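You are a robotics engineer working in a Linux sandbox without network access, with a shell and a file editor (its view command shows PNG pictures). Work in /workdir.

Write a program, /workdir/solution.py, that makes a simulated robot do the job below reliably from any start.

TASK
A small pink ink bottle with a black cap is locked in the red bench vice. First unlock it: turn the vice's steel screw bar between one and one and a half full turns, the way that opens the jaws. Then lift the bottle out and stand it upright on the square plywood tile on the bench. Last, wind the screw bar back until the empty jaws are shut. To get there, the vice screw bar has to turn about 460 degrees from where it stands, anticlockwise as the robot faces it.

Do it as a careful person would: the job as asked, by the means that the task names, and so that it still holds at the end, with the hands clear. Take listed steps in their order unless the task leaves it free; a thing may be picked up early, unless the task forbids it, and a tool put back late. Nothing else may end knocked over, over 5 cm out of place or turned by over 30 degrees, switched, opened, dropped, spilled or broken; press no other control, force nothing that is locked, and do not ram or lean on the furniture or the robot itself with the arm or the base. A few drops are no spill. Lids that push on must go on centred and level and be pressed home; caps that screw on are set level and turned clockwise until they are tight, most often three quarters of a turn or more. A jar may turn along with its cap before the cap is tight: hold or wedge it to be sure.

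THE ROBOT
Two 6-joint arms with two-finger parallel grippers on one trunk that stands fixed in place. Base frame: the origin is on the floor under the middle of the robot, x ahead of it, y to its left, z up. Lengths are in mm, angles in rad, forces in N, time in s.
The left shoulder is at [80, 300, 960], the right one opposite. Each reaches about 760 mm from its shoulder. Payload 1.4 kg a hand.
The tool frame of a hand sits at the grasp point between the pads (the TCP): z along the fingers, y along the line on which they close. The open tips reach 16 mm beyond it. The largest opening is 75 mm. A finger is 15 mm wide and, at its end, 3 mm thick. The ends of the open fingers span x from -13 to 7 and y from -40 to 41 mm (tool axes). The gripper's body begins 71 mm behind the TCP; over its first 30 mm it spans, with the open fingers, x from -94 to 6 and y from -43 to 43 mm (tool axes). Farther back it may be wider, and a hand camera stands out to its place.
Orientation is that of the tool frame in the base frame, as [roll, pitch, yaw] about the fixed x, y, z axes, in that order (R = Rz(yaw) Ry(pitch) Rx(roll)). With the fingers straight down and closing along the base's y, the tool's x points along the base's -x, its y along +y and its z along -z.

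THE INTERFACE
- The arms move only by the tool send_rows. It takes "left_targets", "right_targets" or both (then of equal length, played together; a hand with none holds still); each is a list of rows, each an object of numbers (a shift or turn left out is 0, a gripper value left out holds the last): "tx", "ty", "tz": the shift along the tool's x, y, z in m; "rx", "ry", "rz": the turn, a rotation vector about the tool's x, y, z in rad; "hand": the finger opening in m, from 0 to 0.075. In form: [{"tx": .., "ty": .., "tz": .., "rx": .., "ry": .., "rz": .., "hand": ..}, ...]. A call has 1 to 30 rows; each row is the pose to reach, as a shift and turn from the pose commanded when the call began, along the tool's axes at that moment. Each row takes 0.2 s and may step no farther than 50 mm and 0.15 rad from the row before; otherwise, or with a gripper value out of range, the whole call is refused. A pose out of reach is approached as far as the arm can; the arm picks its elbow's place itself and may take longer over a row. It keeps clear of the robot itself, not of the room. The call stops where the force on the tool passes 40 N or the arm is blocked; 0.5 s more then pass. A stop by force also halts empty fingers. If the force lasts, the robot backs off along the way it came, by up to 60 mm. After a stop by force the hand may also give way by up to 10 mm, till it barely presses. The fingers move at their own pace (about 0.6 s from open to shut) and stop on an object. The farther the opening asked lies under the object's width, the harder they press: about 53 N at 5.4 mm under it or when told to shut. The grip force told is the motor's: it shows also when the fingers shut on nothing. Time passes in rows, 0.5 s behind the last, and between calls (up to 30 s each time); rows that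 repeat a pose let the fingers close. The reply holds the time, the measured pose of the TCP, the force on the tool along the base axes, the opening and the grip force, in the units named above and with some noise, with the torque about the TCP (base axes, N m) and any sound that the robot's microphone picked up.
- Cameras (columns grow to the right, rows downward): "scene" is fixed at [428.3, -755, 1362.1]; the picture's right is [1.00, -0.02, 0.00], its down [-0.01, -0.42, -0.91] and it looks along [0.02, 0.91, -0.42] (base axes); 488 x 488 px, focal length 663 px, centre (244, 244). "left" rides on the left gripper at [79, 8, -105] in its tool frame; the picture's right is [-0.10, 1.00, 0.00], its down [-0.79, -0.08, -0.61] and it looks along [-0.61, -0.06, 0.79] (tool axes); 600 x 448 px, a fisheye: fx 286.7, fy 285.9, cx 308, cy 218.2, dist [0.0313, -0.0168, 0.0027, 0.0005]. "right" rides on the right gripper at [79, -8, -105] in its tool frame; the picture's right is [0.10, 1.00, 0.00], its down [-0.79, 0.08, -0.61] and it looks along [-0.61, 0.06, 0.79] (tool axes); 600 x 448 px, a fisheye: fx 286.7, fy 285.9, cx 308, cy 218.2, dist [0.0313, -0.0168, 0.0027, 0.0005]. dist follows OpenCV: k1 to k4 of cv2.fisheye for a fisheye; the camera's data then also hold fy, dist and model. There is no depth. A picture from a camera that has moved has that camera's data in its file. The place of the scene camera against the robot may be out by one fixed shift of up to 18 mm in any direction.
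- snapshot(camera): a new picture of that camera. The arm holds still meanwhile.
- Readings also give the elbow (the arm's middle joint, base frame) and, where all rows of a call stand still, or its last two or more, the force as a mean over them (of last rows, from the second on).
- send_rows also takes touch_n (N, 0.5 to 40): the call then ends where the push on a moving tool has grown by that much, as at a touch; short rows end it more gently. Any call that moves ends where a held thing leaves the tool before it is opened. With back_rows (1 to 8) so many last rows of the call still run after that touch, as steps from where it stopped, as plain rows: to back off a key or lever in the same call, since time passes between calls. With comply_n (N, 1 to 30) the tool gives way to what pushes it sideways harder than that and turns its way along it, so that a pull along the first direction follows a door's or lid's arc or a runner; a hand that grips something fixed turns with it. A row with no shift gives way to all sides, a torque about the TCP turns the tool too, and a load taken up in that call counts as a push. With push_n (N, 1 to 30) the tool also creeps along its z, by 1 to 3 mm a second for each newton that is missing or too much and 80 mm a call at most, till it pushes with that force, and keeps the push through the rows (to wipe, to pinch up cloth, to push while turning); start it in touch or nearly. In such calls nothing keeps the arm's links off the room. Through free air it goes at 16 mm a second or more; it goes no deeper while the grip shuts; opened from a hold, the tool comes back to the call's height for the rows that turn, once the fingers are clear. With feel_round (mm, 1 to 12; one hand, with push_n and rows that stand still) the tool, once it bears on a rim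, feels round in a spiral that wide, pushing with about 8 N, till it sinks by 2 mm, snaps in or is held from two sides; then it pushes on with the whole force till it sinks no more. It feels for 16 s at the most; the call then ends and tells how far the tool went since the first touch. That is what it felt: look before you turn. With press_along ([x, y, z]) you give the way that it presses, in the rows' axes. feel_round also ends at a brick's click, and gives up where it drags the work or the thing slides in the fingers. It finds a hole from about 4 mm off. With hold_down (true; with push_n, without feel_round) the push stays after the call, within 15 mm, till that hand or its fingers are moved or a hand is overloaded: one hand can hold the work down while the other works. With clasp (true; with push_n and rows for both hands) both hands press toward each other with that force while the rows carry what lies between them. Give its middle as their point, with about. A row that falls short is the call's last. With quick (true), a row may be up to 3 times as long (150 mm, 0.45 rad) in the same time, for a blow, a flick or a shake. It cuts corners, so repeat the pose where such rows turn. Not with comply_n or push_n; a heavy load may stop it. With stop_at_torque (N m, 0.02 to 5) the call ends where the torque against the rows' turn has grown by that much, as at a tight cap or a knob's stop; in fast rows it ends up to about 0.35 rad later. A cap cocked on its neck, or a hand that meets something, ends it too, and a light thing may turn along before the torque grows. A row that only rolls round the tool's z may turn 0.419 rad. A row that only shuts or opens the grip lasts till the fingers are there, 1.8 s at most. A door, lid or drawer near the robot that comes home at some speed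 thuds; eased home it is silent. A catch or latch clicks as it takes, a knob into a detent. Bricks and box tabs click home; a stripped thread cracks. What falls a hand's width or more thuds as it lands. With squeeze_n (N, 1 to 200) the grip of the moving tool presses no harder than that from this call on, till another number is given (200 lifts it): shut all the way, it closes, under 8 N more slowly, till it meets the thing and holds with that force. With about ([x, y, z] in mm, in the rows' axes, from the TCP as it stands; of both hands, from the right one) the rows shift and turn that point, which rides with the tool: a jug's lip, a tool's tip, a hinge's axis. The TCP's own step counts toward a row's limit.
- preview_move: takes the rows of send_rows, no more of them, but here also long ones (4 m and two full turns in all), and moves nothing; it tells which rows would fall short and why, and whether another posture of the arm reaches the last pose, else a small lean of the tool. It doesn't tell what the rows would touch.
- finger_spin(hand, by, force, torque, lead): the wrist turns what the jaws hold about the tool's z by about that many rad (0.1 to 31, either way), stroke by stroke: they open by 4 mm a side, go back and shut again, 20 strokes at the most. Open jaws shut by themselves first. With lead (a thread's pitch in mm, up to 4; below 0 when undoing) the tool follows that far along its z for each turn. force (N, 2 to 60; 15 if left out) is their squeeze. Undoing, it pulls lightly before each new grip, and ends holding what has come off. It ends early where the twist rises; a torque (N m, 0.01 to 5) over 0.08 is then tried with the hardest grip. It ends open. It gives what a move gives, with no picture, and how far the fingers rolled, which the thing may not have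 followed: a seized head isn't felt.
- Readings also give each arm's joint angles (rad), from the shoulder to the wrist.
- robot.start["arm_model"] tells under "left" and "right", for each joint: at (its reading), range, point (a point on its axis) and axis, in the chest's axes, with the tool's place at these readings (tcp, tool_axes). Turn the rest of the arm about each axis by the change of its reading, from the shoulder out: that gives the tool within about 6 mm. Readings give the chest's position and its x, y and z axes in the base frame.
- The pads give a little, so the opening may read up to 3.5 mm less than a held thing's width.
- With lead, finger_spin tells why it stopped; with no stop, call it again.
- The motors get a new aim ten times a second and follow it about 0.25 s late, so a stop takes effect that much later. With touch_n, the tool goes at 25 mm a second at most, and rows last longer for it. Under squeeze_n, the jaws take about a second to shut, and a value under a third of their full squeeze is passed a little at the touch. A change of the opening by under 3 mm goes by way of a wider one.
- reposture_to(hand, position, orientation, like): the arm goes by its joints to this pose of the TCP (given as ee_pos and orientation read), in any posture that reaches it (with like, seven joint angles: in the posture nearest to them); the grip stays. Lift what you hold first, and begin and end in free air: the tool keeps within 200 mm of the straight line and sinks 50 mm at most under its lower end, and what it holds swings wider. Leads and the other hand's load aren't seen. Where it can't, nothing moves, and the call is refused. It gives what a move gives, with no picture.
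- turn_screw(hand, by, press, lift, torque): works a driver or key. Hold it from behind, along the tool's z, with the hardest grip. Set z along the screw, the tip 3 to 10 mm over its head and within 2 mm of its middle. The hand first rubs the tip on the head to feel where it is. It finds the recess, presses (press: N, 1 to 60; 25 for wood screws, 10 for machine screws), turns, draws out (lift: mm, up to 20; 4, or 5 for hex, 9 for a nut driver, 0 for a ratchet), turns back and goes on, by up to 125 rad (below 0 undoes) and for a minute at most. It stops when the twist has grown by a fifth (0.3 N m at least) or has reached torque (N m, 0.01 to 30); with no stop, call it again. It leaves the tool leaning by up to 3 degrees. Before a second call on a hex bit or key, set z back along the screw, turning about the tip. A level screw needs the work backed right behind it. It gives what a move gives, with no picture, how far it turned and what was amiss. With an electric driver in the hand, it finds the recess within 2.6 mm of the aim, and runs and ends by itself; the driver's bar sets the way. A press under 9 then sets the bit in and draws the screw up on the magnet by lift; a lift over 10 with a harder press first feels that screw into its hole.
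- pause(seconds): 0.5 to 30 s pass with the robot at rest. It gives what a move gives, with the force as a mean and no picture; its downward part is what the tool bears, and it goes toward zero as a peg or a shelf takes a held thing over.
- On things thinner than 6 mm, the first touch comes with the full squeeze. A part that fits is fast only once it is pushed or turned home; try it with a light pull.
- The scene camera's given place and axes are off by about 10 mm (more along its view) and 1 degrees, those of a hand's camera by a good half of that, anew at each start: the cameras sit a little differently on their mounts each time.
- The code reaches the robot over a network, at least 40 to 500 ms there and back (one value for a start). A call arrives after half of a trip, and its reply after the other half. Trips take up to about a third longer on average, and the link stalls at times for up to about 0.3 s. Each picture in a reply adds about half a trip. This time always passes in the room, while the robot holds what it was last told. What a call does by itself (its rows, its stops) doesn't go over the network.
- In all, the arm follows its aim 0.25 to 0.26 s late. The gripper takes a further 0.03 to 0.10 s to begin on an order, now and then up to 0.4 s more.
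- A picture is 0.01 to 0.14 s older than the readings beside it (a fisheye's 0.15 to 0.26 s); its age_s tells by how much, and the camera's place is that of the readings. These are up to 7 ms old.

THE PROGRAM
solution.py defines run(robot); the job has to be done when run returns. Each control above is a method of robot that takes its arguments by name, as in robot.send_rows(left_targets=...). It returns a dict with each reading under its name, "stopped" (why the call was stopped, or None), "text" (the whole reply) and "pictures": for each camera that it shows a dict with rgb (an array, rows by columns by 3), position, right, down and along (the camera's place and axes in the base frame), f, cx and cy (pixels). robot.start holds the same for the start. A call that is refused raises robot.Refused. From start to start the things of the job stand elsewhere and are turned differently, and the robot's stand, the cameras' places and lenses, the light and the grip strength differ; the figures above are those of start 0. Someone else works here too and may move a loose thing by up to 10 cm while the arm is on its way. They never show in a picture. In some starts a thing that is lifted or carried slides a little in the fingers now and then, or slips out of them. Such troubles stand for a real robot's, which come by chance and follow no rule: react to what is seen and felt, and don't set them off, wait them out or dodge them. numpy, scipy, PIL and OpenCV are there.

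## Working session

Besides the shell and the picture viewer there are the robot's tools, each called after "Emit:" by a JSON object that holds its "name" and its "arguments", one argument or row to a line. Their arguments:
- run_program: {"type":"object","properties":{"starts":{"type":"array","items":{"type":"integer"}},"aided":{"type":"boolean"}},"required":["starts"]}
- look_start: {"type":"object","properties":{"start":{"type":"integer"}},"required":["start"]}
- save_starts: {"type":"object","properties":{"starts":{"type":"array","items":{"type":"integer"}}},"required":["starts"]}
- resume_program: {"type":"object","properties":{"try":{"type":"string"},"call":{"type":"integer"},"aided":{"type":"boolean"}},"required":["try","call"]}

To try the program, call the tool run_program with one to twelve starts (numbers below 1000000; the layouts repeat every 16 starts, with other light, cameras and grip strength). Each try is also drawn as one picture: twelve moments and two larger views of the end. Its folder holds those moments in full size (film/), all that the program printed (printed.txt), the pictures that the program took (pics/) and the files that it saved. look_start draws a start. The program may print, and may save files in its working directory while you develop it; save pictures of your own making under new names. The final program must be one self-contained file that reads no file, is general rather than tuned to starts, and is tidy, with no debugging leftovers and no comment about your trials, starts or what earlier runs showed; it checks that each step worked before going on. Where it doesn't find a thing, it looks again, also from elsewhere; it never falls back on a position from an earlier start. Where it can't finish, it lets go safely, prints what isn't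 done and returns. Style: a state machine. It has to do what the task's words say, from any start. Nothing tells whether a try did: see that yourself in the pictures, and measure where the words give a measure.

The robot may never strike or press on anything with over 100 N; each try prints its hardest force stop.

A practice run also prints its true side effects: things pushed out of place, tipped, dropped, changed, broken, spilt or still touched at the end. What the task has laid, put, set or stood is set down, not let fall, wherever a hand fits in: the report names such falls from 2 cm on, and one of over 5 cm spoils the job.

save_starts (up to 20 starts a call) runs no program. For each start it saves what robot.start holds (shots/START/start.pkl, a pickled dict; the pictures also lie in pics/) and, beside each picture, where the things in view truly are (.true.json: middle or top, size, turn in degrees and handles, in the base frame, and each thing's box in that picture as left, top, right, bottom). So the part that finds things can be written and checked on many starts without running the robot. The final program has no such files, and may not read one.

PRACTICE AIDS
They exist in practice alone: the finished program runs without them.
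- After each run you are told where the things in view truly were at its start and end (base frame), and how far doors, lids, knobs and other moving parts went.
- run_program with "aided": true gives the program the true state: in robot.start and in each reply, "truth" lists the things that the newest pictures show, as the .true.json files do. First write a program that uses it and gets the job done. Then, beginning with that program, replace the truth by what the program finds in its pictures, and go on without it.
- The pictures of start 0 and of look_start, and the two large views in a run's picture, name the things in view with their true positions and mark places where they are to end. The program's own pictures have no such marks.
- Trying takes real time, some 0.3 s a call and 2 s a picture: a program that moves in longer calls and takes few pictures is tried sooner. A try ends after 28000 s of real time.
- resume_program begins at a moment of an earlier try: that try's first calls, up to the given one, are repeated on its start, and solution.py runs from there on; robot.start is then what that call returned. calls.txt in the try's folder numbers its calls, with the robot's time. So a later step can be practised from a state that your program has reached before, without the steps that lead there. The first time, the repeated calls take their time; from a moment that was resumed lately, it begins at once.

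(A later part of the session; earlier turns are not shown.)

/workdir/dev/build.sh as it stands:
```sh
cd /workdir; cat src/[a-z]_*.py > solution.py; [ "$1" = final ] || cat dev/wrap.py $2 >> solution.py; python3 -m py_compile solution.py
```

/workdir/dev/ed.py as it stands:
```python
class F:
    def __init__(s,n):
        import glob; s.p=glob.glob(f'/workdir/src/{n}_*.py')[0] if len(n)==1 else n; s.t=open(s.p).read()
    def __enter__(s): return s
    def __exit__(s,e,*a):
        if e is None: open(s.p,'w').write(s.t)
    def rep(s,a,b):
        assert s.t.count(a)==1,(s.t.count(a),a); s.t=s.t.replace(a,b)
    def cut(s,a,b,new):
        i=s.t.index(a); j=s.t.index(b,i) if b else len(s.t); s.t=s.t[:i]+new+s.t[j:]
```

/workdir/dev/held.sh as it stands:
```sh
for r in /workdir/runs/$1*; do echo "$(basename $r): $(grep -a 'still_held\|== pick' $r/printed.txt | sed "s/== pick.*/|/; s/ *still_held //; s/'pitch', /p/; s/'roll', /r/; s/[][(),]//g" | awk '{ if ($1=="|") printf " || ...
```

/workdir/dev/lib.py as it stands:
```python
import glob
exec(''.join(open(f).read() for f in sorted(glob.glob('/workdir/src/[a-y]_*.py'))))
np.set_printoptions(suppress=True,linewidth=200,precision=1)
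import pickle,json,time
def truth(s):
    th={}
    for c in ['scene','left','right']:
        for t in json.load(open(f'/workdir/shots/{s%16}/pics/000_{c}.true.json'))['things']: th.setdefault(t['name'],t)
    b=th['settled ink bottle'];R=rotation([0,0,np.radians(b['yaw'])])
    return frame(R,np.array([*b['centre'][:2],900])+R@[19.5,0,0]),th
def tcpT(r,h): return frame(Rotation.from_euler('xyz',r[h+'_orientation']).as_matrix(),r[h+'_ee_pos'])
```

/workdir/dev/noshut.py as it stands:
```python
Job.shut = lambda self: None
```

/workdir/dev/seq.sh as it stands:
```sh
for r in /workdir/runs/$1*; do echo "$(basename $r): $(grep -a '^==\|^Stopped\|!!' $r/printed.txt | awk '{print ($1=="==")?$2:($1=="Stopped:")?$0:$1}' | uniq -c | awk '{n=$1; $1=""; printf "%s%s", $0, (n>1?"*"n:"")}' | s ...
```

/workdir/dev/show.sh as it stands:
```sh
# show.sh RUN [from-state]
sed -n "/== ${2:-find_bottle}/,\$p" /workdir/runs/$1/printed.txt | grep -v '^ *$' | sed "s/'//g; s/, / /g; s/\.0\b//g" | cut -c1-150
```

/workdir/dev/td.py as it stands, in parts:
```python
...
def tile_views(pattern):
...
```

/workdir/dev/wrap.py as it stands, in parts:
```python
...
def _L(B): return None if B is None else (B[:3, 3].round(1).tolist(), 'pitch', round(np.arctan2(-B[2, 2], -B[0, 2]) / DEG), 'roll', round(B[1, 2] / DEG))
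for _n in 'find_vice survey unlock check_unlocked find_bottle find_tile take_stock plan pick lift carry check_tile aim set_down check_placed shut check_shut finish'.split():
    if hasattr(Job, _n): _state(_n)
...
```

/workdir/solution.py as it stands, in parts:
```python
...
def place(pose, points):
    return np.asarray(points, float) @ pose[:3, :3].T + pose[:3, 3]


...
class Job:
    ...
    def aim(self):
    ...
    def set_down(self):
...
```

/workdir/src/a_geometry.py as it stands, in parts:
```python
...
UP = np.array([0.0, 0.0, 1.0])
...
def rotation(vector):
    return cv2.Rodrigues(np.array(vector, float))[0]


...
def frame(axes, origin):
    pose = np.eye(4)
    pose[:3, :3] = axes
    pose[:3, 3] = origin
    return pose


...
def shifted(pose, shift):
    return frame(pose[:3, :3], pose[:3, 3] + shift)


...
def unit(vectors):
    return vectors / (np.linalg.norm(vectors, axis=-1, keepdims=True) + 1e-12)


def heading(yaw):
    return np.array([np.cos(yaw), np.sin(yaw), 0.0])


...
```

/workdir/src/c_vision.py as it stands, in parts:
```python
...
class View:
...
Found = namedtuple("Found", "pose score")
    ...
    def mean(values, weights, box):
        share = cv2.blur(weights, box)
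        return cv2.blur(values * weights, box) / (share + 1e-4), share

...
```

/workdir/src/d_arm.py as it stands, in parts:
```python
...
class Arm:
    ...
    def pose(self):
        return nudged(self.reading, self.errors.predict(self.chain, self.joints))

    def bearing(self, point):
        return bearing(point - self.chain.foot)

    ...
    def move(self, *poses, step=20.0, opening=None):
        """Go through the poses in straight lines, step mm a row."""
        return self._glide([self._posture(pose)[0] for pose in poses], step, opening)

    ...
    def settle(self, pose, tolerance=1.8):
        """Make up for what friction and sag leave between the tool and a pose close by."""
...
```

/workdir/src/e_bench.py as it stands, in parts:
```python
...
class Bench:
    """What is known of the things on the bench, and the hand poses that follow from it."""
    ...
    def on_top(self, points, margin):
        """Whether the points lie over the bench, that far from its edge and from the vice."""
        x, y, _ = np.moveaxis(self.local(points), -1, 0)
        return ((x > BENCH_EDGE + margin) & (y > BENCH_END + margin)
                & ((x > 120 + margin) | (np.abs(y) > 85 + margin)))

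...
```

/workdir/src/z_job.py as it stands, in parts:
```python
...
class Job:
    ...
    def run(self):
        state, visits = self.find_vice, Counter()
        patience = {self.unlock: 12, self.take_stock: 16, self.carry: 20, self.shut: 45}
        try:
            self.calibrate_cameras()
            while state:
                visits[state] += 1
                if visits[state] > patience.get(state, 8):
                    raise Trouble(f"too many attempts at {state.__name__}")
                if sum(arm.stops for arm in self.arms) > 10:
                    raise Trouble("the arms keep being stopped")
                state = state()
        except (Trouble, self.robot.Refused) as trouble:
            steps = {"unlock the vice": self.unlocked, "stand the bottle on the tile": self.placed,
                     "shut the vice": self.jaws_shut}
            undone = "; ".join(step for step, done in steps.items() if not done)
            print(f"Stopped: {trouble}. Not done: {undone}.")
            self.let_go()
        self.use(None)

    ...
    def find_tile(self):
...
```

Emit:
{"name": "run_program", "arguments": {
  "starts": [133,136,141,139,138,128,131,132,134,137,142,143],
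  "aided": true
}}

```text
start 133: the program ran to its end; ended at 209 s after 134 calls; force stops 0; side effects: none; picture: runs/024_start133/film.png
truly, at the start (base frame, mm): vice screw bar middle [612.0, -200.0, 946.0], turned to 2340.0 degrees (shut 0.0, open 200.0); settled ink bottle middle [703.0, -200.0, 1010.0], turned 0.0 degrees; plywood tile middle [821.0, 152.0, 904.0], turned 177.0 degrees; vice jaw middle [687.0, -200.0, 970.0], slid to 39.0 (shut 0.0, open 80.0)
truly, at the end (base frame, mm): vice screw bar middle [604.0, -200.0, 946.0], turned to 2800.3 degrees (shut 0.0, open 200.0); settled ink bottle middle [809.0, 156.0, 956.0], turned 30.0 degrees; plywood tile middle [821.0, 152.0, 904.0], turned 177.0 degrees; vice jaw middle [679.0, -200.0, 970.0], slid to 46.7 (shut 0.0, open 80.0); new filament spool middle [540.0, -726.0, 932.0], turned -180.0 degrees; damp filament spool middle [240.0, -756.0, 932.0], turned -180.0 degrees
truly, parts that move: vice screw bar turns from 0 (shut) to 200 (open) degrees: 2340 at the start, 2340 to 2800.3 on the way, 2800.3 at the end; vice jaw slides from 0 (shut) to 80 (open) mm: 39 at the start, 39 to 46.7 on the way, 46.7 at the end

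start 136: the program ran to its end; ended at 214 s after 122 calls; force stops 0; side effects: none; picture: runs/024_start136/film.png
truly, at the start (base frame, mm): vice screw bar middle [512.0, -300.0, 946.0], turned to 2340.0 degrees (shut 0.0, open 200.0); settled ink bottle middle [603.0, -300.0, 1010.0], turned 0.0 degrees; plywood tile middle [781.0, 16.0, 904.0], turned 91.0 degrees; damp filament spool middle [140.0, -856.0, 932.0], turned -180.0 degrees; new filament spool middle [440.0, -826.0, 932.0], turned -180.0 degrees
truly, at the end (base frame, mm): vice screw bar middle [504.0, -300.0, 946.0], turned to 2797.8 degrees (shut 0.0, open 200.0); settled ink bottle middle [771.0, 20.0, 956.0], turned 30.0 degrees; plywood tile middle [781.0, 16.0, 904.0], turned 91.0 degrees; vice jaw middle [579.0, -300.0, 970.0], slid to 46.6 (shut 0.0, open 80.0)
truly, parts that move: vice screw bar turns from 0 (shut) to 200 (open) degrees: 2340 at the start, 2340 to 2797.8 on the way, 2797.8 at the end; vice jaw slides from 0 (shut) to 80 (open) mm: 39 at the start, 39 to 46.6 on the way, 46.6 at the end

start 141: the program ran to its end; ended at 135 s after 89 calls; force stops 0; side effects: none; picture: runs/024_start141/film.png
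truly, at the start (base frame, mm): vice screw bar middle [462.0, -300.0, 946.0], turned to 2340.0 degrees (shut 0.0, open 200.0); settled ink bottle middle [553.0, -300.0, 1010.0], turned 0.0 degrees; plywood tile middle [775.0, -22.0, 904.0], turned -132.0 degrees; vice jaw middle [537.0, -300.0, 970.0], slid to 39.0 (shut 0.0, open 80.0); new ball bearing middle [761.0, 130.0, 906.0], turned -90.0 degrees
truly, at the end (base frame, mm): vice screw bar middle [454.0, -300.0, 946.0], turned to 2797.7 degrees (shut 0.0, open 200.0); settled ink bottle middle [766.0, -25.0, 956.0], turned 22.0 degrees; plywood tile middle [775.0, -22.0, 904.0], turned -132.0 degrees; vice jaw middle [529.0, -300.0, 970.0], slid to 46.6 (shut 0.0, open 80.0)
truly, parts that move: vice screw bar turns from 0 (shut) to 200 (open) degrees: 2340 at the start, 2340 to 2797.7 on the way, 2797.7 at the end; vice jaw slides from 0 (shut) to 80 (open) mm: 39 at the start, 39 to 46.6 on the way, 46.6 at the end

start 139: the program ran to its end; ended at 212 s after 127 calls; force stops 0; side effects: none; picture: runs/024_start139/film.png
truly, at the start (base frame, mm): vice screw bar middle [562.0, -150.0, 946.0], turned to 2340.0 degrees (shut 0.0, open 200.0); settled ink bottle middle [653.0, -150.0, 1010.0], turned 0.0 degrees; plywood tile middle [695.0, 258.0, 904.0], turned 40.0 degrees; vice jaw middle [637.0, -150.0, 970.0], slid to 39.0 (shut 0.0, open 80.0); new filament spool middle [490.0, -676.0, 932.0], turned -180.0 degrees; new ball bearing middle [816.0, 340.0, 906.0], turned -90.0 degrees
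truly, at the end (base frame, mm): vice screw bar middle [554.0, -150.0, 946.0], turned to 2798.7 degrees (shut 0.0, open 200.0); settled ink bottle middle [693.0, 261.0, 956.0], turned 34.0 degrees; plywood tile middle [695.0, 258.0, 904.0], turned 40.0 degrees; new filament spool middle [490.0, -676.0, 932.0], turned -180.0 degrees; vice jaw middle [629.0, -150.0, 970.0], slid to 46.6 (shut 0.0, open 80.0); damp filament spool middle [190.0, -706.0, 932.0], turned -180.0 degrees
truly, parts that move: vice screw bar turns from 0 (shut) to 200 (open) degrees: 2340 at the start, 2340 to 2798.7 on the way, 2798.7 at the end; vice jaw slides from 0 (shut) to 80 (open) mm: 39 at the start, 39 to 46.6 on the way, 46.6 at the end

start 138: the program ran to its end; ended at 151 s after 96 calls; force stops 0; side effects: none; picture: runs/024_start138/film.png
truly, at the start (base frame, mm): vice screw bar middle [562.0, -350.0, 946.0], turned to 2340.0 degrees (shut 0.0, open 200.0); settled ink bottle middle [653.0, -350.0, 1010.0], turned 0.0 degrees; plywood tile middle [699.0, 25.0, 904.0], turned -86.0 degrees; damp filament spool middle [190.0, -906.0, 932.0], turned -180.0 degrees; new filament spool middle [490.0, -876.0, 932.0], turned -180.0 degrees; new ball bearing middle [816.0, 259.0, 906.0], turned -90.0 degrees
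truly, at the end (base frame, mm): vice screw bar middle [554.0, -350.0, 946.0], turned to 2799.8 degrees (shut 0.0, open 200.0); settled ink bottle middle [699.0, 27.0, 956.0], turned 31.0 degrees; plywood tile middle [700.0, 25.0, 904.0], turned -86.0 degrees; vice jaw middle [629.0, -350.0, 970.0], slid to 46.7 (shut 0.0, open 80.0)
truly, parts that move: vice screw bar turns from 0 (shut) to 200 (open) degrees: 2340 at the start, 2340 to 2799.8 on the way, 2799.8 at the end; vice jaw slides from 0 (shut) to 80 (open) mm: 39 at the start, 39 to 46.7 on the way, 46.7 at the end

start 128: the program ran to its end; ended at 137 s after 98 calls; force stops 0; side effects: none; picture: runs/024_start128/film.png
truly, at the start (base frame, mm): vice screw bar middle [462.0, -300.0, 946.0], turned to 2340.0 degrees (shut 0.0, open 200.0); settled ink bottle middle [553.0, -300.0, 1010.0], turned 0.0 degrees; plywood tile middle [609.0, 163.0, 904.0], turned 88.0 degrees; vice jaw middle [537.0, -300.0, 970.0], slid to 39.0 (shut 0.0, open 80.0); new ball bearing middle [716.0, 259.0, 906.0], turned -90.0 degrees
truly, at the end (base frame, mm): vice screw bar middle [454.0, -300.0, 946.0], turned to 2799.2 degrees (shut 0.0, open 200.0); settled ink bottle middle [607.0, 161.0, 956.0], turned 42.0 degrees; plywood tile middle [609.0, 163.0, 904.0], turned 88.0 degrees; vice jaw middle [529.0, -300.0, 970.0], slid to 46.7 (shut 0.0, open 80.0)
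truly, parts that move: vice screw bar turns from 0 (shut) to 200 (open) degrees: 2340 at the start, 2340 to 2799.2 on the way, 2799.2 at the end; vice jaw slides from 0 (shut) to 80 (open) mm: 39 at the start, 39 to 46.7 on the way, 46.7 at the end

start 131: the program ran to its end; ended at 175 s after 95 calls; force stops 0; side effects: none; picture: runs/024_start131/film.png
truly, at the start (base frame, mm): vice screw bar middle [512.0, -300.0, 946.0], turned to 2340.0 degrees (shut 0.0, open 200.0); settled ink bottle middle [603.0, -300.0, 1010.0], turned 0.0 degrees; plywood tile middle [657.0, 8.0, 904.0], turned -179.0 degrees; damp filament spool middle [140.0, -856.0, 932.0], turned -180.0 degrees; new filament spool middle [440.0, -826.0, 932.0], turned -180.0 degrees; new ball bearing middle [766.0, 202.0, 906.0], turned -90.0 degrees
truly, at the end (base frame, mm): vice screw bar middle [504.0, -300.0, 946.0], turned to 2799.2 degrees (shut 0.0, open 200.0); settled ink bottle middle [656.0, 8.0, 956.0], turned 29.0 degrees; plywood tile middle [657.0, 8.0, 904.0], turned -179.0 degrees; vice jaw middle [579.0, -300.0, 970.0], slid to 46.7 (shut 0.0, open 80.0)
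truly, parts that move: vice screw bar turns from 0 (shut) to 200 (open) degrees: 2340 at the start, 2340 to 2799.6 on the way, 2799.2 at the end; vice jaw slides from 0 (shut) to 80 (open) mm: 39 at the start, 39 to 46.7 on the way, 46.7 at the end

start 132: the program ran to its end; ended at 173 s after 95 calls; force stops 0; side effects: none; picture: runs/024_start132/film.png
truly, at the start (base frame, mm): vice screw bar middle [574.0, 79.0, 946.0], turned to 2340.0 degrees (shut 0.0, open 200.0); settled ink bottle middle [638.0, 143.0, 1010.0], turned 45.0 degrees; plywood tile middle [491.0, 364.0, 904.0], turned 143.0 degrees; new ball bearing middle [408.0, 521.0, 906.0], turned -45.0 degrees; vice jaw middle [627.0, 132.0, 970.0], slid to 39.0 (shut 0.0, open 80.0); damp filament spool middle [704.0, -577.0, 932.0], turned -135.0 degrees
truly, at the end (base frame, mm): vice screw bar middle [569.0, 74.0, 946.0], turned to 2800.5 degrees (shut 0.0, open 200.0); settled ink bottle middle [492.0, 367.0, 956.0], turned 69.0 degrees; plywood tile middle [491.0, 364.0, 904.0], turned 143.0 degrees; new ball bearing middle [408.0, 521.0, 906.0], turned -45.0 degrees; vice jaw middle [621.0, 126.0, 970.0], slid to 46.7 (shut 0.0, open 80.0); damp filament spool middle [704.0, -577.0, 932.0], turned -135.0 degrees
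truly, parts that move: vice screw bar turns from 0 (shut) to 200 (open) degrees: 2340 at the start, 2340 to 2800.5 on the way, 2800.5 at the end; vice jaw slides from 0 (shut) to 80 (open) mm: 39 at the start, 39 to 46.7 on the way, 46.7 at the end

start 134: the program ran to its end; ended at 175 s after 93 calls; force stops 0; side effects: none; picture: runs/024_start134/film.png
truly, at the start (base frame, mm): vice screw bar middle [574.0, -62.0, 946.0], turned to 2340.0 degrees (shut 0.0, open 200.0); settled ink bottle middle [638.0, 2.0, 1010.0], turned 45.0 degrees; plywood tile middle [670.0, 242.0, 904.0], turned -153.0 degrees; new ball bearing middle [486.0, 385.0, 906.0], turned -45.0 degrees; vice jaw middle [627.0, -9.0, 970.0], slid to 39.0 (shut 0.0, open 80.0)
truly, at the end (base frame, mm): vice screw bar middle [569.0, -68.0, 946.0], turned to 2802.3 degrees (shut 0.0, open 200.0); settled ink bottle middle [665.0, 241.0, 956.0], turned 68.0 degrees; plywood tile middle [670.0, 242.0, 904.0], turned -153.0 degrees; new ball bearing middle [486.0, 385.0, 906.0], turned -45.0 degrees
truly, parts that move: vice screw bar turns from 0 (shut) to 200 (open) degrees: 2340 at the start, 2340 to 2802.5 on the way, 2802.3 at the end; vice jaw slides from 0 (shut) to 80 (open) mm: 39 at the start, 39 to 46.7 on the way, 46.7 at the end

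start 137: the program ran to its end; ended at 123 s after 88 calls; force stops 0; side effects: none; picture: runs/024_start137/film.png
truly, at the start (base frame, mm): vice screw bar middle [462.0, -300.0, 946.0], turned to 2340.0 degrees (shut 0.0, open 200.0); settled ink bottle middle [553.0, -300.0, 1010.0], turned 0.0 degrees; plywood tile middle [706.0, -117.0, 904.0], turned -31.0 degrees; vice jaw middle [537.0, -300.0, 970.0], slid to 39.0 (shut 0.0, open 80.0); new ball bearing middle [716.0, 182.0, 906.0], turned -90.0 degrees
truly, at the end (base frame, mm): vice screw bar middle [454.0, -300.0, 946.0], turned to 2798.4 degrees (shut 0.0, open 200.0); settled ink bottle middle [701.0, -116.0, 956.0], turned 15.0 degrees; plywood tile middle [706.0, -117.0, 904.0], turned -31.0 degrees; vice jaw middle [529.0, -300.0, 970.0], slid to 46.6 (shut 0.0, open 80.0)
truly, parts that move: vice screw bar turns from 0 (shut) to 200 (open) degrees: 2340 at the start, 2340 to 2798.4 on the way, 2798.4 at the end; vice jaw slides from 0 (shut) to 80 (open) mm: 39 at the start, 39 to 46.6 on the way, 46.6 at the end

start 142: the program ran to its end; ended at 144 s after 87 calls; force stops 0; side effects: none; picture: runs/024_start142/film.png
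truly, at the start (base frame, mm): vice screw bar middle [462.0, -300.0, 946.0], turned to 2340.0 degrees (shut 0.0, open 200.0); settled ink bottle middle [553.0, -300.0, 1010.0], turned 0.0 degrees; plywood tile middle [641.0, -68.0, 904.0], turned -58.0 degrees; vice jaw middle [537.0, -300.0, 970.0], slid to 39.0 (shut 0.0, open 80.0); new ball bearing middle [716.0, 54.0, 906.0], turned -90.0 degrees
truly, at the end (base frame, mm): vice screw bar middle [454.0, -300.0, 946.0], turned to 2793.0 degrees (shut 0.0, open 200.0); settled ink bottle middle [638.0, -67.0, 956.0], turned 24.0 degrees; plywood tile middle [641.0, -68.0, 904.0], turned -59.0 degrees; vice jaw middle [529.0, -300.0, 970.0], slid to 46.5 (shut 0.0, open 80.0)
truly, parts that move: vice screw bar turns from 0 (shut) to 200 (open) degrees: 2340 at the start, 2340 to 2793 on the way, 2793 at the end; vice jaw slides from 0 (shut) to 80 (open) mm: 39 at the start, 39 to 46.5 on the way, 46.5 at the end

start 143: the program ran to its end; ended at 126 s after 92 calls; force stops 0; side effects: none; picture: runs/024_start143/film.png
truly, at the start (base frame, mm): vice screw bar middle [503.0, 8.0, 946.0], turned to 2340.0 degrees (shut 0.0, open 200.0); settled ink bottle middle [568.0, 73.0, 1010.0], turned 45.0 degrees; plywood tile middle [547.0, 359.0, 904.0], turned 41.0 degrees; vice jaw middle [556.0, 61.0, 970.0], slid to 39.0 (shut 0.0, open 80.0); damp filament spool middle [634.0, -648.0, 932.0], turned -135.0 degrees; new filament spool middle [824.0, -414.0, 932.0], turned -135.0 degrees
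truly, at the end (base frame, mm): vice screw bar middle [498.0, 3.0, 946.0], turned to 2797.0 degrees (shut 0.0, open 200.0); settled ink bottle middle [545.0, 357.0, 956.0], turned 77.0 degrees; plywood tile middle [547.0, 359.0, 904.0], turned 41.0 degrees; new ball bearing middle [320.0, 551.0, 906.0], turned -45.0 degrees; damp filament spool middle [634.0, -648.0, 932.0], turned -135.0 degrees; vice jaw middle [551.0, 56.0, 970.0], slid to 46.6 (shut 0.0, open 80.0)
truly, parts that move: vice screw bar turns from 0 (shut) to 200 (open) degrees: 2340 at the start, 2340 to 2797 on the way, 2797 at the end; vice jaw slides from 0 (shut) to 80 (open) mm: 39 at the start, 39 to 46.6 on the way, 46.6 at the end
```

```bash
cd /workdir && (sh dev/seq.sh 023; sh dev/seq.sh 024) | sed 's/unlock\*3 c_unlocked f_bottle f_tile take_stock//; s/take_stock/T/g; s/plan pick/PP/g; s/aim set_down c_placed/ASC/g' | grep -v ':  *PP carry c_tile ASC T$' | grep -v ':  *PP carry ASC T PP carry c_tile ASC T$'; (sh dev/held.sh 023; sh dev/held.sh 024) | grep '\[[0-9] \|\[1[0-5] \|\[75'; sh dev/show.sh 023_start117 check_placed | grep -v 'fit_vice\|grasp\|settle.*xx' | tail -27; sh dev/show.sh 023_start108 carry | grep -v 'fit_vice\|==' | head -16
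```

```text
023_start104:   PP !![68] carry f_bottle f_tile T PP carry ASC T PP carry set_down c_placed T PP carry c_tile ASC T
023_start98:  unlock*2 !![30] unlock !![39] c_unlocked f_bottle f_tile T PP carry c_tile ASC T
024_start131:  unlock*2 !![30] unlock !![41] c_unlocked f_bottle f_tile T PP carry c_tile ASC T
023_start104:  || [75 x0 z0 ]  || [19 x3 z3 p32] [19 x4 z2 p32] [19 x4 z3 p30]  || [9 x25 z17 p30] [9 x25 z17 p29]  || [20 x3 z2 p31] [20 x3 z3 p30] [20 x3 z3 p30] 
023_start117:  || [9 x26 z23 p32] [9 x28 z20 p24] [9 x28 z21 p23]  || [20 x4 z3 p18] [20 x4 z2 p19] [20 x4 z2 p18] 
  [99l] (bottle [737 24 948] 0) (d tile [821 152 904] 0)
      see_bottle 0.65 ([754.9 23.2 967.3] yaw 114 pitch -89.7)
      settle [ 0.1 -0.1 -1.2  0.2  0.  -0. ] z 988.3
      settle [ 1.9 -0.6 -1.2 -0.2 -0.3  0. ] z 969.8
      grip 19.8 ([753.6 23.8 973.1] yaw -22 pitch 19.1)
      settle [-1.5  1.4 -0.7  0.3  0.8  0.1] z 994.3
== carry t 165.5 cpu 27 (turned 459) left
  [110l] (bottle [725 29 968] 2) (d tile [821 152 904] 0)
      still_held 19.8 ([3.6 -0.1 2.8] pitch 18 roll 0)
      stand left (([813.1 154.7 982.6] yaw -11 pitch 13.3) 10)
== check_tile t 170.9 cpu 28 (turned 459) left
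  [115l] (bottle [745 160 973] 3) (d tile [821 152 904] 0)
      find_tile 0.85 [833. 156. 909.]
== aim t 170.9 cpu 28 (turned 459) left
  [116l] (bottle [745 160 973] 3) (d tile [821 152 904] 0)
      still_held 19.8 ([3.7 -0 2.4] pitch 19 roll 0)
      stand left (([813.5 154.5 982.6] yaw -11 pitch 13.7) 10)
      settle [ 0.2 -1.8  1.4  0.  -0.  -0.1] z 1002
== set_down t 175.6 cpu 29 (turned 459) left
      sink True ([814 151.9 982.4] yaw -11 pitch 12.5) base [822.7 150.2 910.7]
  [124l] (bottle [796 153 958] 6) (d tile [831 150 904] 0)
      still_held 19.8 ([4.1 -0 1.9] pitch 18 roll 0)
== check_placed t 186.8 cpu 29 (turned 459) left
  [129l] (bottle [801 152 956] 0) (d tile [831 150 904] 0)
      see_bottle 0.57 ([822.8 150.6 977] yaw 19 pitch -89.5)
      find_tile 1.01 [843. 147. 909.]
== take_stock t 190.9 cpu 30 (turned 459) left
  [66r] (bottle [542 -300 1086] 1) (d tile [683 147 904] 0)
      still_held 19.2 ([5 0 -1.5] pitch 31 roll 0)
      stand right (([643.5 138.6 984.2] yaw 37 pitch 13.7) 7)
  [78r] (bottle [628 101 979] 14) (d tile [683 147 904] 0)
      find_tile 1.04 [668. 156. 909.]
  [79r] (bottle [628 101 979] 14) (d tile [683 147 904] 0)
      still_held 19.2 ([1.8 1 3.2] pitch 35 roll -2)
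      stand right (([635.1 131.2 982.5] yaw 37 pitch 17.2) 13)
      settle [-1.9  0.3  0.2 -0.2  0.4  0.2] z 1000.7
      sink True ([633.3 131.9 988.3] yaw 37 pitch 13.4) base [654.6 149.3 922.4]
  [88r] (bottle [659 128 960] 15) (d tile [683 147 904] 0)
      still_held 19.2 ([1.8 1 3.2] pitch 35 roll -2)
  [93r] (bottle [671 133 956] 0) (d tile [683 147 904] 0)
      see_bottle 0.52 ([653.8 140.8 977] yaw -38 pitch -89.6)
      find_tile 1.03 [658. 150. 909.]
```

```bash
cd /workdir/dev && export OMP_NUM_THREADS=1 && cat td.py | head -30; python3 - <<'E'
from lib import *
L=pickle.load(open('/workdir/runs/023_start117/log.pkl','rb'))
for i in range(112,124):
    if L[i][0]=='send_rows': print(i,len(L[i][1]['left_targets']),L[i][2]['left_ee_pos'],L[i][2]['left_contact_force'])
E
cat > tb.py <<'E'
from td import *
import sys
E=[]
for n,(v,t) in enumerate(tile_views(sys.argv[1])):
    if t['cam']=='scene': continue
    b=Bench(t['vice']); c=t['true'][:3,3]
    a=find_tile(v,c,30,lambda p,y:b.on_top(p,35)-1.0)
    if a.pose is None: continue
    d=unit((c-v.pose[:3,3])*[1,1,0]); e=a.pose[:3,3]-c
    E.append((np.degrees(-np.arcsin(unit(c-v.pose[:3,3])[2])),e@d,np.cross(d,e)[2],a.score))
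E=np.array(E); np.set_printoptions(precision=2)
for lo,hi in ((0,20),(20,35),(35,45),(45,90)):
    m=E[(E[:,0]>lo)&(E[:,0]<=hi)]
    if len(m): print(lo,hi,len(m),'mean',m.mean(0),'sd',m.std(0),'min score',m[:,3].min().round(2))
E
python3 tb.py '023*' & python3 tb.py '024*' > /tmp/b.txt; wait; cat /tmp/b.txt
```

```text
from lib import *
import os
def tile_views(pattern):
    for d in sorted(glob.glob(f'/workdir/runs/{pattern}')):
        if not os.path.exists(d+'/tiles.pkl'): continue
        if not os.path.exists(d+'/tv.pkl'):
            L=pickle.load(open(d+'/log.pkl','rb')); T=pickle.load(open(d+'/tiles.pkl','rb'))
            for t in T:
                t['cam'],t['pic']=list(L[t['i']][2]['pictures'].items())[0]
            pickle.dump(T,open(d+'/tv.pkl','wb'))
        s=int(d.split('start')[-1]); V,th=truth(s); tt=th['plywood tile']
        for t in pickle.load(open(d+'/tv.pkl','rb')):
            v=View(t['pic']); v.pose=t['pose']; v.raw=t['pic']['rgb']
            v.free=np.unpackbits(t['free'])[:v.free.size].reshape(v.free.shape).astype(np.float32)
            t['true']=t['vice']@inverse(V)@frame(rotation(tt['yaw']*DEG*UP),[*tt['centre'][:2],909])
            t['name']=d.split('/')[-1].replace('_start','s')+f":{t['i']}{t['cam'][0]}"
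            yield v,t
if __name__=='__main__':
    import sys
    from sheet import grid
    ims=[]
    for v,t in tile_views(sys.argv[1]):
        if t['score']>float(sys.argv[2]): continue
        c=v.project(t['true'][:3,3]); r=int(np.ptp(v.project(place(t['true'],TILE.corners)),axis=0).max()*0.9)
        im=cv2.getRectSubPix(v.raw,(2*r,int(1.4*r)),tuple(map(float,np.clip(c,0,[v.raw.shape[1]-1,v.raw.shape[0]-1]))))[...,::-1]
        if t['cam']!='scene': im=im[::-1,::-1]
        im=cv2.resize(im,(280,196),interpolation=cv2.INTER_CUBIC); cv2.putText(im,f"{t['name']} {t['score']:.2f}",(3,15),0,0.5,(0,255,0),2); ims.append(im)
    print(len(ims)); cv2.imwrite('z.png',grid(ims[:30],6))
112 3 [727.1, 84.4, 1023.1] [9.2, -3.8, 1.8]
113 3 [732.4, 124.3, 1017.6] [15.3, -4.0, 0.9]
114 3 [737.5, 160.4, 1017.9] [8.4, -3.0, 0.2]
117 8 [784.4, 153.0, 1034.7] [-14.3, 2.8, -2.4]
118 4 [786.2, 153.1, 1023.0] [-13.0, 2.6, -0.2]
119 4 [788.3, 152.7, 1003.6] [11.4, -3.3, 3.0]
120 4 [789.4, 152.8, 1002.9] [9.0, -2.4, 2.2]
121 4 [789.7, 152.8, 1002.2] [9.1, -2.3, 3.0]
122 4 [790.9, 152.6, 1002.1] [7.6, -2.5, 2.3]
123 5 [789.6, 151.9, 1003.6] [3.5, -0.8, -0.8]
0 20 9 mean [14.27 -1.32  6.81  0.87] sd [2.29 7.63 4.57 0.09] min score 0.69
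20 35 45 mean [28.88 -3.94  2.    0.95] sd [2.96 3.45 2.42 0.04] min score 0.84
35 45 6 mean [39.24 -4.49  1.12  0.96] sd [2.61 1.4  1.17 0.04] min score 0.9
45 90 2 mean [49.5  -4.6   1.62  1.  ] sd [0.92 3.04 1.87 0.  ] min score 0.99
0 20 8 mean [15.75 -0.71  5.27  0.87] sd [3.84 5.42 3.34 0.07] min score 0.75
20 35 28 mean [28.82 -2.11  2.47  0.95] sd [3.79 2.98 2.47 0.03] min score 0.86
35 45 15 mean [38.05 -4.46  0.74  0.97] sd [2.46 1.94 2.31 0.04] min score 0.88
45 90 3 mean [47.46 -4.89 -0.1   1.  ] sd [1.22 0.21 1.16 0.  ] min score 0.99
```

```bash
cd /workdir/dev && grep -a '!!' ../runs/023_start98/printed.txt ../runs/024_start131/printed.txt | cut -c1-230; python3 - <<'E'
from ed import F
with F('z') as f:
    f.rep("""        arm.move(above, step=8)
""","""        arm.settle(shifted(arm.pose, (above[2, 3] + 9 - arm.pose[2, 3]) * UP), 4)
        arm.move(above, step=8)
""")
with F('c') as f:
    f.rep("""    best = Found(None, 0.0)
    for yaw in np.arange(0, 90, 3.75)""","""    flank = 3.5 * heading(bearing(middle - view.pose[:3, 3]))   # its near flank shows as well
    best = Found(None, 0.0)
    for yaw in np.arange(0, 90, 3.75)""")
    f.rep("frame(rotation(yaw * UP), points[peak])","frame(rotation(yaw * UP), points[peak] + flank)")
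E
cd .. && sh dev/build.sh dev dev/noshut.py
```

```text
../runs/023_start98/printed.txt:  !![30] {'right hand out of reach, approached as far as the arm can': "row 1 (row 1: the arm can't take that pose from this posture; short by 0.0 mm and 0.052 rad)"}
../runs/023_start98/printed.txt:  !![39] {'right hand out of reach, approached as far as the arm can': "row 1 (row 1: the arm can't take that pose from this posture; short by 0.0 mm and 0.052 rad)"}
../runs/024_start131/printed.txt:  !![30] {'right hand out of reach, approached as far as the arm can': "row 1 (row 1: the arm can't take that pose from this posture; short by 0.0 mm and 0.052 rad)"}
../runs/024_start131/printed.txt:  !![41] {'right hand out of reach, approached as far as the arm can': "row 1 (row 1: the arm can't take that pose from this posture; short by 0.0 mm and 0.052 rad)"}
```

Emit:
{"name": "run_program", "arguments": {
  "starts": [117,149,165,152,168,157,173,156],
  "aided": true
}}

```text
start 117: the program ran to its end; ended at 224 s after 154 calls; force stops 0; side effects: none; picture: runs/025_start117/film.png
truly, at the start (base frame, mm): vice screw bar middle [612.0, -200.0, 946.0], turned to 2340.0 degrees (shut 0.0, open 200.0); settled ink bottle middle [703.0, -200.0, 1010.0], turned 0.0 degrees; plywood tile middle [821.0, 152.0, 904.0], turned 177.0 degrees; vice jaw middle [687.0, -200.0, 970.0], slid to 39.0 (shut 0.0, open 80.0)
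truly, at the end (base frame, mm): vice screw bar middle [604.0, -200.0, 946.0], turned to 2800.7 degrees (shut 0.0, open 200.0); settled ink bottle middle [806.0, 154.0, 956.0], turned 26.0 degrees; plywood tile middle [821.0, 152.0, 904.0], turned 177.0 degrees; damp filament spool middle [240.0, -756.0, 932.0], turned -180.0 degrees; new filament spool middle [540.0, -726.0, 932.0], turned -180.0 degrees; vice jaw middle [679.0, -200.0, 970.0], slid to 46.7 (shut 0.0, open 80.0)
truly, parts that move: vice screw bar turns from 0 (shut) to 200 (open) degrees: 2340 at the start, 2340 to 2800.7 on the way, 2800.7 at the end; vice jaw slides from 0 (shut) to 80 (open) mm: 39 at the start, 39 to 46.7 on the way, 46.7 at the end

start 149: the program ran to its end; ended at 191 s after 132 calls; force stops 0; side effects: none; picture: runs/025_start149/film.png
truly, at the start (base frame, mm): vice screw bar middle [612.0, -200.0, 946.0], turned to 2340.0 degrees (shut 0.0, open 200.0); settled ink bottle middle [703.0, -200.0, 1010.0], turned 0.0 degrees; plywood tile middle [821.0, 152.0, 904.0], turned 177.0 degrees; vice jaw middle [687.0, -200.0, 970.0], slid to 39.0 (shut 0.0, open 80.0)
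truly, at the end (base frame, mm): vice screw bar middle [604.0, -200.0, 946.0], turned to 2800.2 degrees (shut 0.0, open 200.0); settled ink bottle middle [804.0, 158.0, 956.0], turned 28.0 degrees; plywood tile middle [821.0, 152.0, 904.0], turned 177.0 degrees; vice jaw middle [679.0, -200.0, 970.0], slid to 46.7 (shut 0.0, open 80.0); damp filament spool middle [240.0, -756.0, 932.0], turned -180.0 degrees; new filament spool middle [540.0, -726.0, 932.0], turned -180.0 degrees
truly, parts that move: vice screw bar turns from 0 (shut) to 200 (open) degrees: 2340 at the start, 2340 to 2800.2 on the way, 2800.2 at the end; vice jaw slides from 0 (shut) to 80 (open) mm: 39 at the start, 39 to 46.7 on the way, 46.7 at the end

start 165: the program ran to its end; ended at 233 s after 135 calls; force stops 0; side effects: none; picture: runs/025_start165/film.png
truly, at the start (base frame, mm): vice screw bar middle [612.0, -200.0, 946.0], turned to 2340.0 degrees (shut 0.0, open 200.0); settled ink bottle middle [703.0, -200.0, 1010.0], turned 0.0 degrees; plywood tile middle [821.0, 152.0, 904.0], turned 177.0 degrees; vice jaw middle [687.0, -200.0, 970.0], slid to 39.0 (shut 0.0, open 80.0)
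truly, at the end (base frame, mm): vice screw bar middle [604.0, -200.0, 946.0], turned to 2801.2 degrees (shut 0.0, open 200.0); settled ink bottle middle [807.0, 154.0, 956.0], turned 29.0 degrees; plywood tile middle [822.0, 152.0, 904.0], turned 177.0 degrees; vice jaw middle [679.0, -200.0, 970.0], slid to 46.7 (shut 0.0, open 80.0); damp filament spool middle [240.0, -756.0, 932.0], turned -180.0 degrees; new filament spool middle [540.0, -726.0, 932.0], turned -180.0 degrees
truly, parts that move: vice screw bar turns from 0 (shut) to 200 (open) degrees: 2340 at the start, 2340 to 2801.2 on the way, 2801.2 at the end; vice jaw slides from 0 (shut) to 80 (open) mm: 39 at the start, 39 to 46.7 on the way, 46.7 at the end

start 152: the program ran to its end; ended at 214 s after 133 calls; force stops 0; side effects: none; picture: runs/025_start152/film.png
truly, at the start (base frame, mm): vice screw bar middle [512.0, -300.0, 946.0], turned to 2340.0 degrees (shut 0.0, open 200.0); settled ink bottle middle [603.0, -300.0, 1010.0], turned 0.0 degrees; plywood tile middle [781.0, 16.0, 904.0], turned 91.0 degrees; damp filament spool middle [140.0, -856.0, 932.0], turned -180.0 degrees; new filament spool middle [440.0, -826.0, 932.0], turned -180.0 degrees
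truly, at the end (base frame, mm): vice screw bar middle [504.0, -300.0, 946.0], turned to 2798.9 degrees (shut 0.0, open 200.0); settled ink bottle middle [768.0, 20.0, 956.0], turned 25.0 degrees; plywood tile middle [781.0, 16.0, 904.0], turned 91.0 degrees; vice jaw middle [579.0, -300.0, 970.0], slid to 46.6 (shut 0.0, open 80.0)
truly, parts that move: vice screw bar turns from 0 (shut) to 200 (open) degrees: 2340 at the start, 2340 to 2798.9 on the way, 2798.9 at the end; vice jaw slides from 0 (shut) to 80 (open) mm: 39 at the start, 39 to 46.6 on the way, 46.6 at the end

start 168: the program ran to its end; ended at 191 s after 130 calls; force stops 0; side effects: none; picture: runs/025_start168/film.png
truly, at the start (base frame, mm): vice screw bar middle [512.0, -300.0, 946.0], turned to 2340.0 degrees (shut 0.0, open 200.0); settled ink bottle middle [603.0, -300.0, 1010.0], turned 0.0 degrees; plywood tile middle [781.0, 16.0, 904.0], turned 91.0 degrees; damp filament spool middle [140.0, -856.0, 932.0], turned -180.0 degrees; new filament spool middle [440.0, -826.0, 932.0], turned -180.0 degrees
truly, at the end (base frame, mm): vice screw bar middle [504.0, -300.0, 946.0], turned to 2798.4 degrees (shut 0.0, open 200.0); settled ink bottle middle [767.0, 19.0, 956.0], turned 32.0 degrees; plywood tile middle [781.0, 16.0, 904.0], turned 91.0 degrees; vice jaw middle [579.0, -300.0, 970.0], slid to 46.6 (shut 0.0, open 80.0)
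truly, parts that move: vice screw bar turns from 0 (shut) to 200 (open) degrees: 2340 at the start, 2340 to 2798.4 on the way, 2798.4 at the end; vice jaw slides from 0 (shut) to 80 (open) mm: 39 at the start, 39 to 46.6 on the way, 46.6 at the end

start 157: the program ran to its end; ended at 141 s after 93 calls; force stops 0; side effects: none; picture: runs/025_start157/film.png
truly, at the start (base frame, mm): vice screw bar middle [462.0, -300.0, 946.0], turned to 2340.0 degrees (shut 0.0, open 200.0); settled ink bottle middle [553.0, -300.0, 1010.0], turned 0.0 degrees; plywood tile middle [775.0, -22.0, 904.0], turned -132.0 degrees; vice jaw middle [537.0, -300.0, 970.0], slid to 39.0 (shut 0.0, open 80.0); new ball bearing middle [761.0, 130.0, 906.0], turned -90.0 degrees
truly, at the end (base frame, mm): vice screw bar middle [454.0, -300.0, 946.0], turned to 2799.0 degrees (shut 0.0, open 200.0); settled ink bottle middle [763.0, -26.0, 956.0], turned 20.0 degrees; plywood tile middle [775.0, -22.0, 904.0], turned -132.0 degrees; vice jaw middle [529.0, -300.0, 970.0], slid to 46.6 (shut 0.0, open 80.0)
truly, parts that move: vice screw bar turns from 0 (shut) to 200 (open) degrees: 2340 at the start, 2340 to 2799.1 on the way, 2799 at the end; vice jaw slides from 0 (shut) to 80 (open) mm: 39 at the start, 39 to 46.7 on the way, 46.6 at the end

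start 173: the program ran to its end; ended at 148 s after 92 calls; force stops 0; side effects: none; picture: runs/025_start173/film.png
truly, at the start (base frame, mm): vice screw bar middle [462.0, -300.0, 946.0], turned to 2340.0 degrees (shut 0.0, open 200.0); settled ink bottle middle [553.0, -300.0, 1010.0], turned 0.0 degrees; plywood tile middle [775.0, -22.0, 904.0], turned -132.0 degrees; vice jaw middle [537.0, -300.0, 970.0], slid to 39.0 (shut 0.0, open 80.0); new ball bearing middle [761.0, 130.0, 906.0], turned -90.0 degrees
truly, at the end (base frame, mm): vice screw bar middle [454.0, -300.0, 946.0], turned to 2800.2 degrees (shut 0.0, open 200.0); settled ink bottle middle [766.0, -25.0, 956.0], turned 23.0 degrees; plywood tile middle [775.0, -22.0, 904.0], turned -132.0 degrees; vice jaw middle [529.0, -300.0, 970.0], slid to 46.7 (shut 0.0, open 80.0); new filament spool middle [390.0, -826.0, 932.0], turned -180.0 degrees
truly, parts that move: vice screw bar turns from 0 (shut) to 200 (open) degrees: 2340 at the start, 2340 to 2800.2 on the way, 2800.2 at the end; vice jaw slides from 0 (shut) to 80 (open) mm: 39 at the start, 39 to 46.7 on the way, 46.7 at the end

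start 156: the program ran to its end; ended at 171 s after 123 calls; force stops 0; side effects: none; picture: runs/025_start156/film.png
truly, at the start (base frame, mm): vice screw bar middle [462.0, -300.0, 946.0], turned to 2340.0 degrees (shut 0.0, open 200.0); settled ink bottle middle [553.0, -300.0, 1010.0], turned 0.0 degrees; plywood tile middle [683.0, 147.0, 904.0], turned 16.0 degrees; vice jaw middle [537.0, -300.0, 970.0], slid to 39.0 (shut 0.0, open 80.0); new ball bearing middle [716.0, 320.0, 906.0], turned -90.0 degrees
truly, at the end (base frame, mm): vice screw bar middle [454.0, -300.0, 946.0], turned to 2799.4 degrees (shut 0.0, open 200.0); settled ink bottle middle [685.0, 146.0, 956.0], turned 40.0 degrees; plywood tile middle [683.0, 147.0, 904.0], turned 16.0 degrees; vice jaw middle [529.0, -300.0, 970.0], slid to 46.7 (shut 0.0, open 80.0); new ball bearing middle [716.0, 320.0, 906.0], turned -90.0 degrees
truly, parts that move: vice screw bar turns from 0 (shut) to 200 (open) degrees: 2340 at the start, 2340 to 2799.4 on the way, 2799.4 at the end; vice jaw slides from 0 (shut) to 80 (open) mm: 39 at the start, 39 to 46.7 on the way, 46.7 at the end
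```

```bash
cd /workdir/dev && python3 - <<'E'
from ed import F
with F('z') as f:
    f.rep('''    """The state machine. Each state is a method that returns the next state."""
''','''    """The state machine. Each state is a method that returns the next state.

    When all goes well they follow in this order; a failed check leads back to an earlier one.
        find_vice, survey, unlock (stroke by stroke), check_unlocked,
        find_bottle, find_tile, take_stock, plan, pick, carry, check_tile, aim, set_down,
        check_placed, take_stock, shut (stroke by stroke), check_shut, check_placed, take_stock
    """
''')
    f.rep('''    def aim(self):
''','''    def aim(self):
        """Bring the bottle, as it now sits in the fingers, to just over its place."""
''')
    f.rep('''    def set_down(self):
''','''    def set_down(self):
        """Lower the bottle until it is borne, and let go only if it is upright."""
''')
    f.rep("# the view from above was truer than these flat ones","# a view from above is truer than a flat one")
E
cd .. && sh dev/build.sh final && awk 'length>100' solution.py; grep -n '#' solution.py | grep -v '# ----' | sed 's/.*#/#/' | tr '\n' ' ' | cut -c1-1800; cp solution.py dev/bak/final_026.py; echo; md5sum solution.py; wc -l solution.py; ls runs | sed 's/.*start//' | sort -nu | tail -3
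```

```text
# The vice's frame lies on the bench under the fixed jaw's face; x points away from the bar. # from the moving jaw's face to the plane in which the bar turns # jaw travel for one turn # the vice is bolted on near the front right corner # the bottle stands on the slide # The bottle's frame lies in the middle of the cap's collar, where it is gripped; z is up. # A finger's outline as its camera sees it: tool x, distance from the pad, tool z. # Points on the gripper's body, the wrist, the camera's stalk and the camera, in the tool frame. # the least scores at which they count as found # its near flank shows as well # elbow not straight # a joint trails its command by about this # the bottle's pose in the tool frame while it is held # where the bar's middle is to lie in the tool frame # where the collar's middle is to lie # of the bottle's base over whatever it passes # steeper, it reaches farther # the hand's roll at which a stroke ends # the farthest from the tile's middle that the bottle is stood # the arm that is out; the other one is parked # the arm that turns the bar # the arm that is to stand the bottle on the tile # how far from the tile's middle it may do so # it hangs by its nozzle and needs a new grip # a view from above is truer than a flat one 

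a30115d74d74cd5cda9c8b01f9b1fa28  solution.py
1604 solution.py
165
168
173
```

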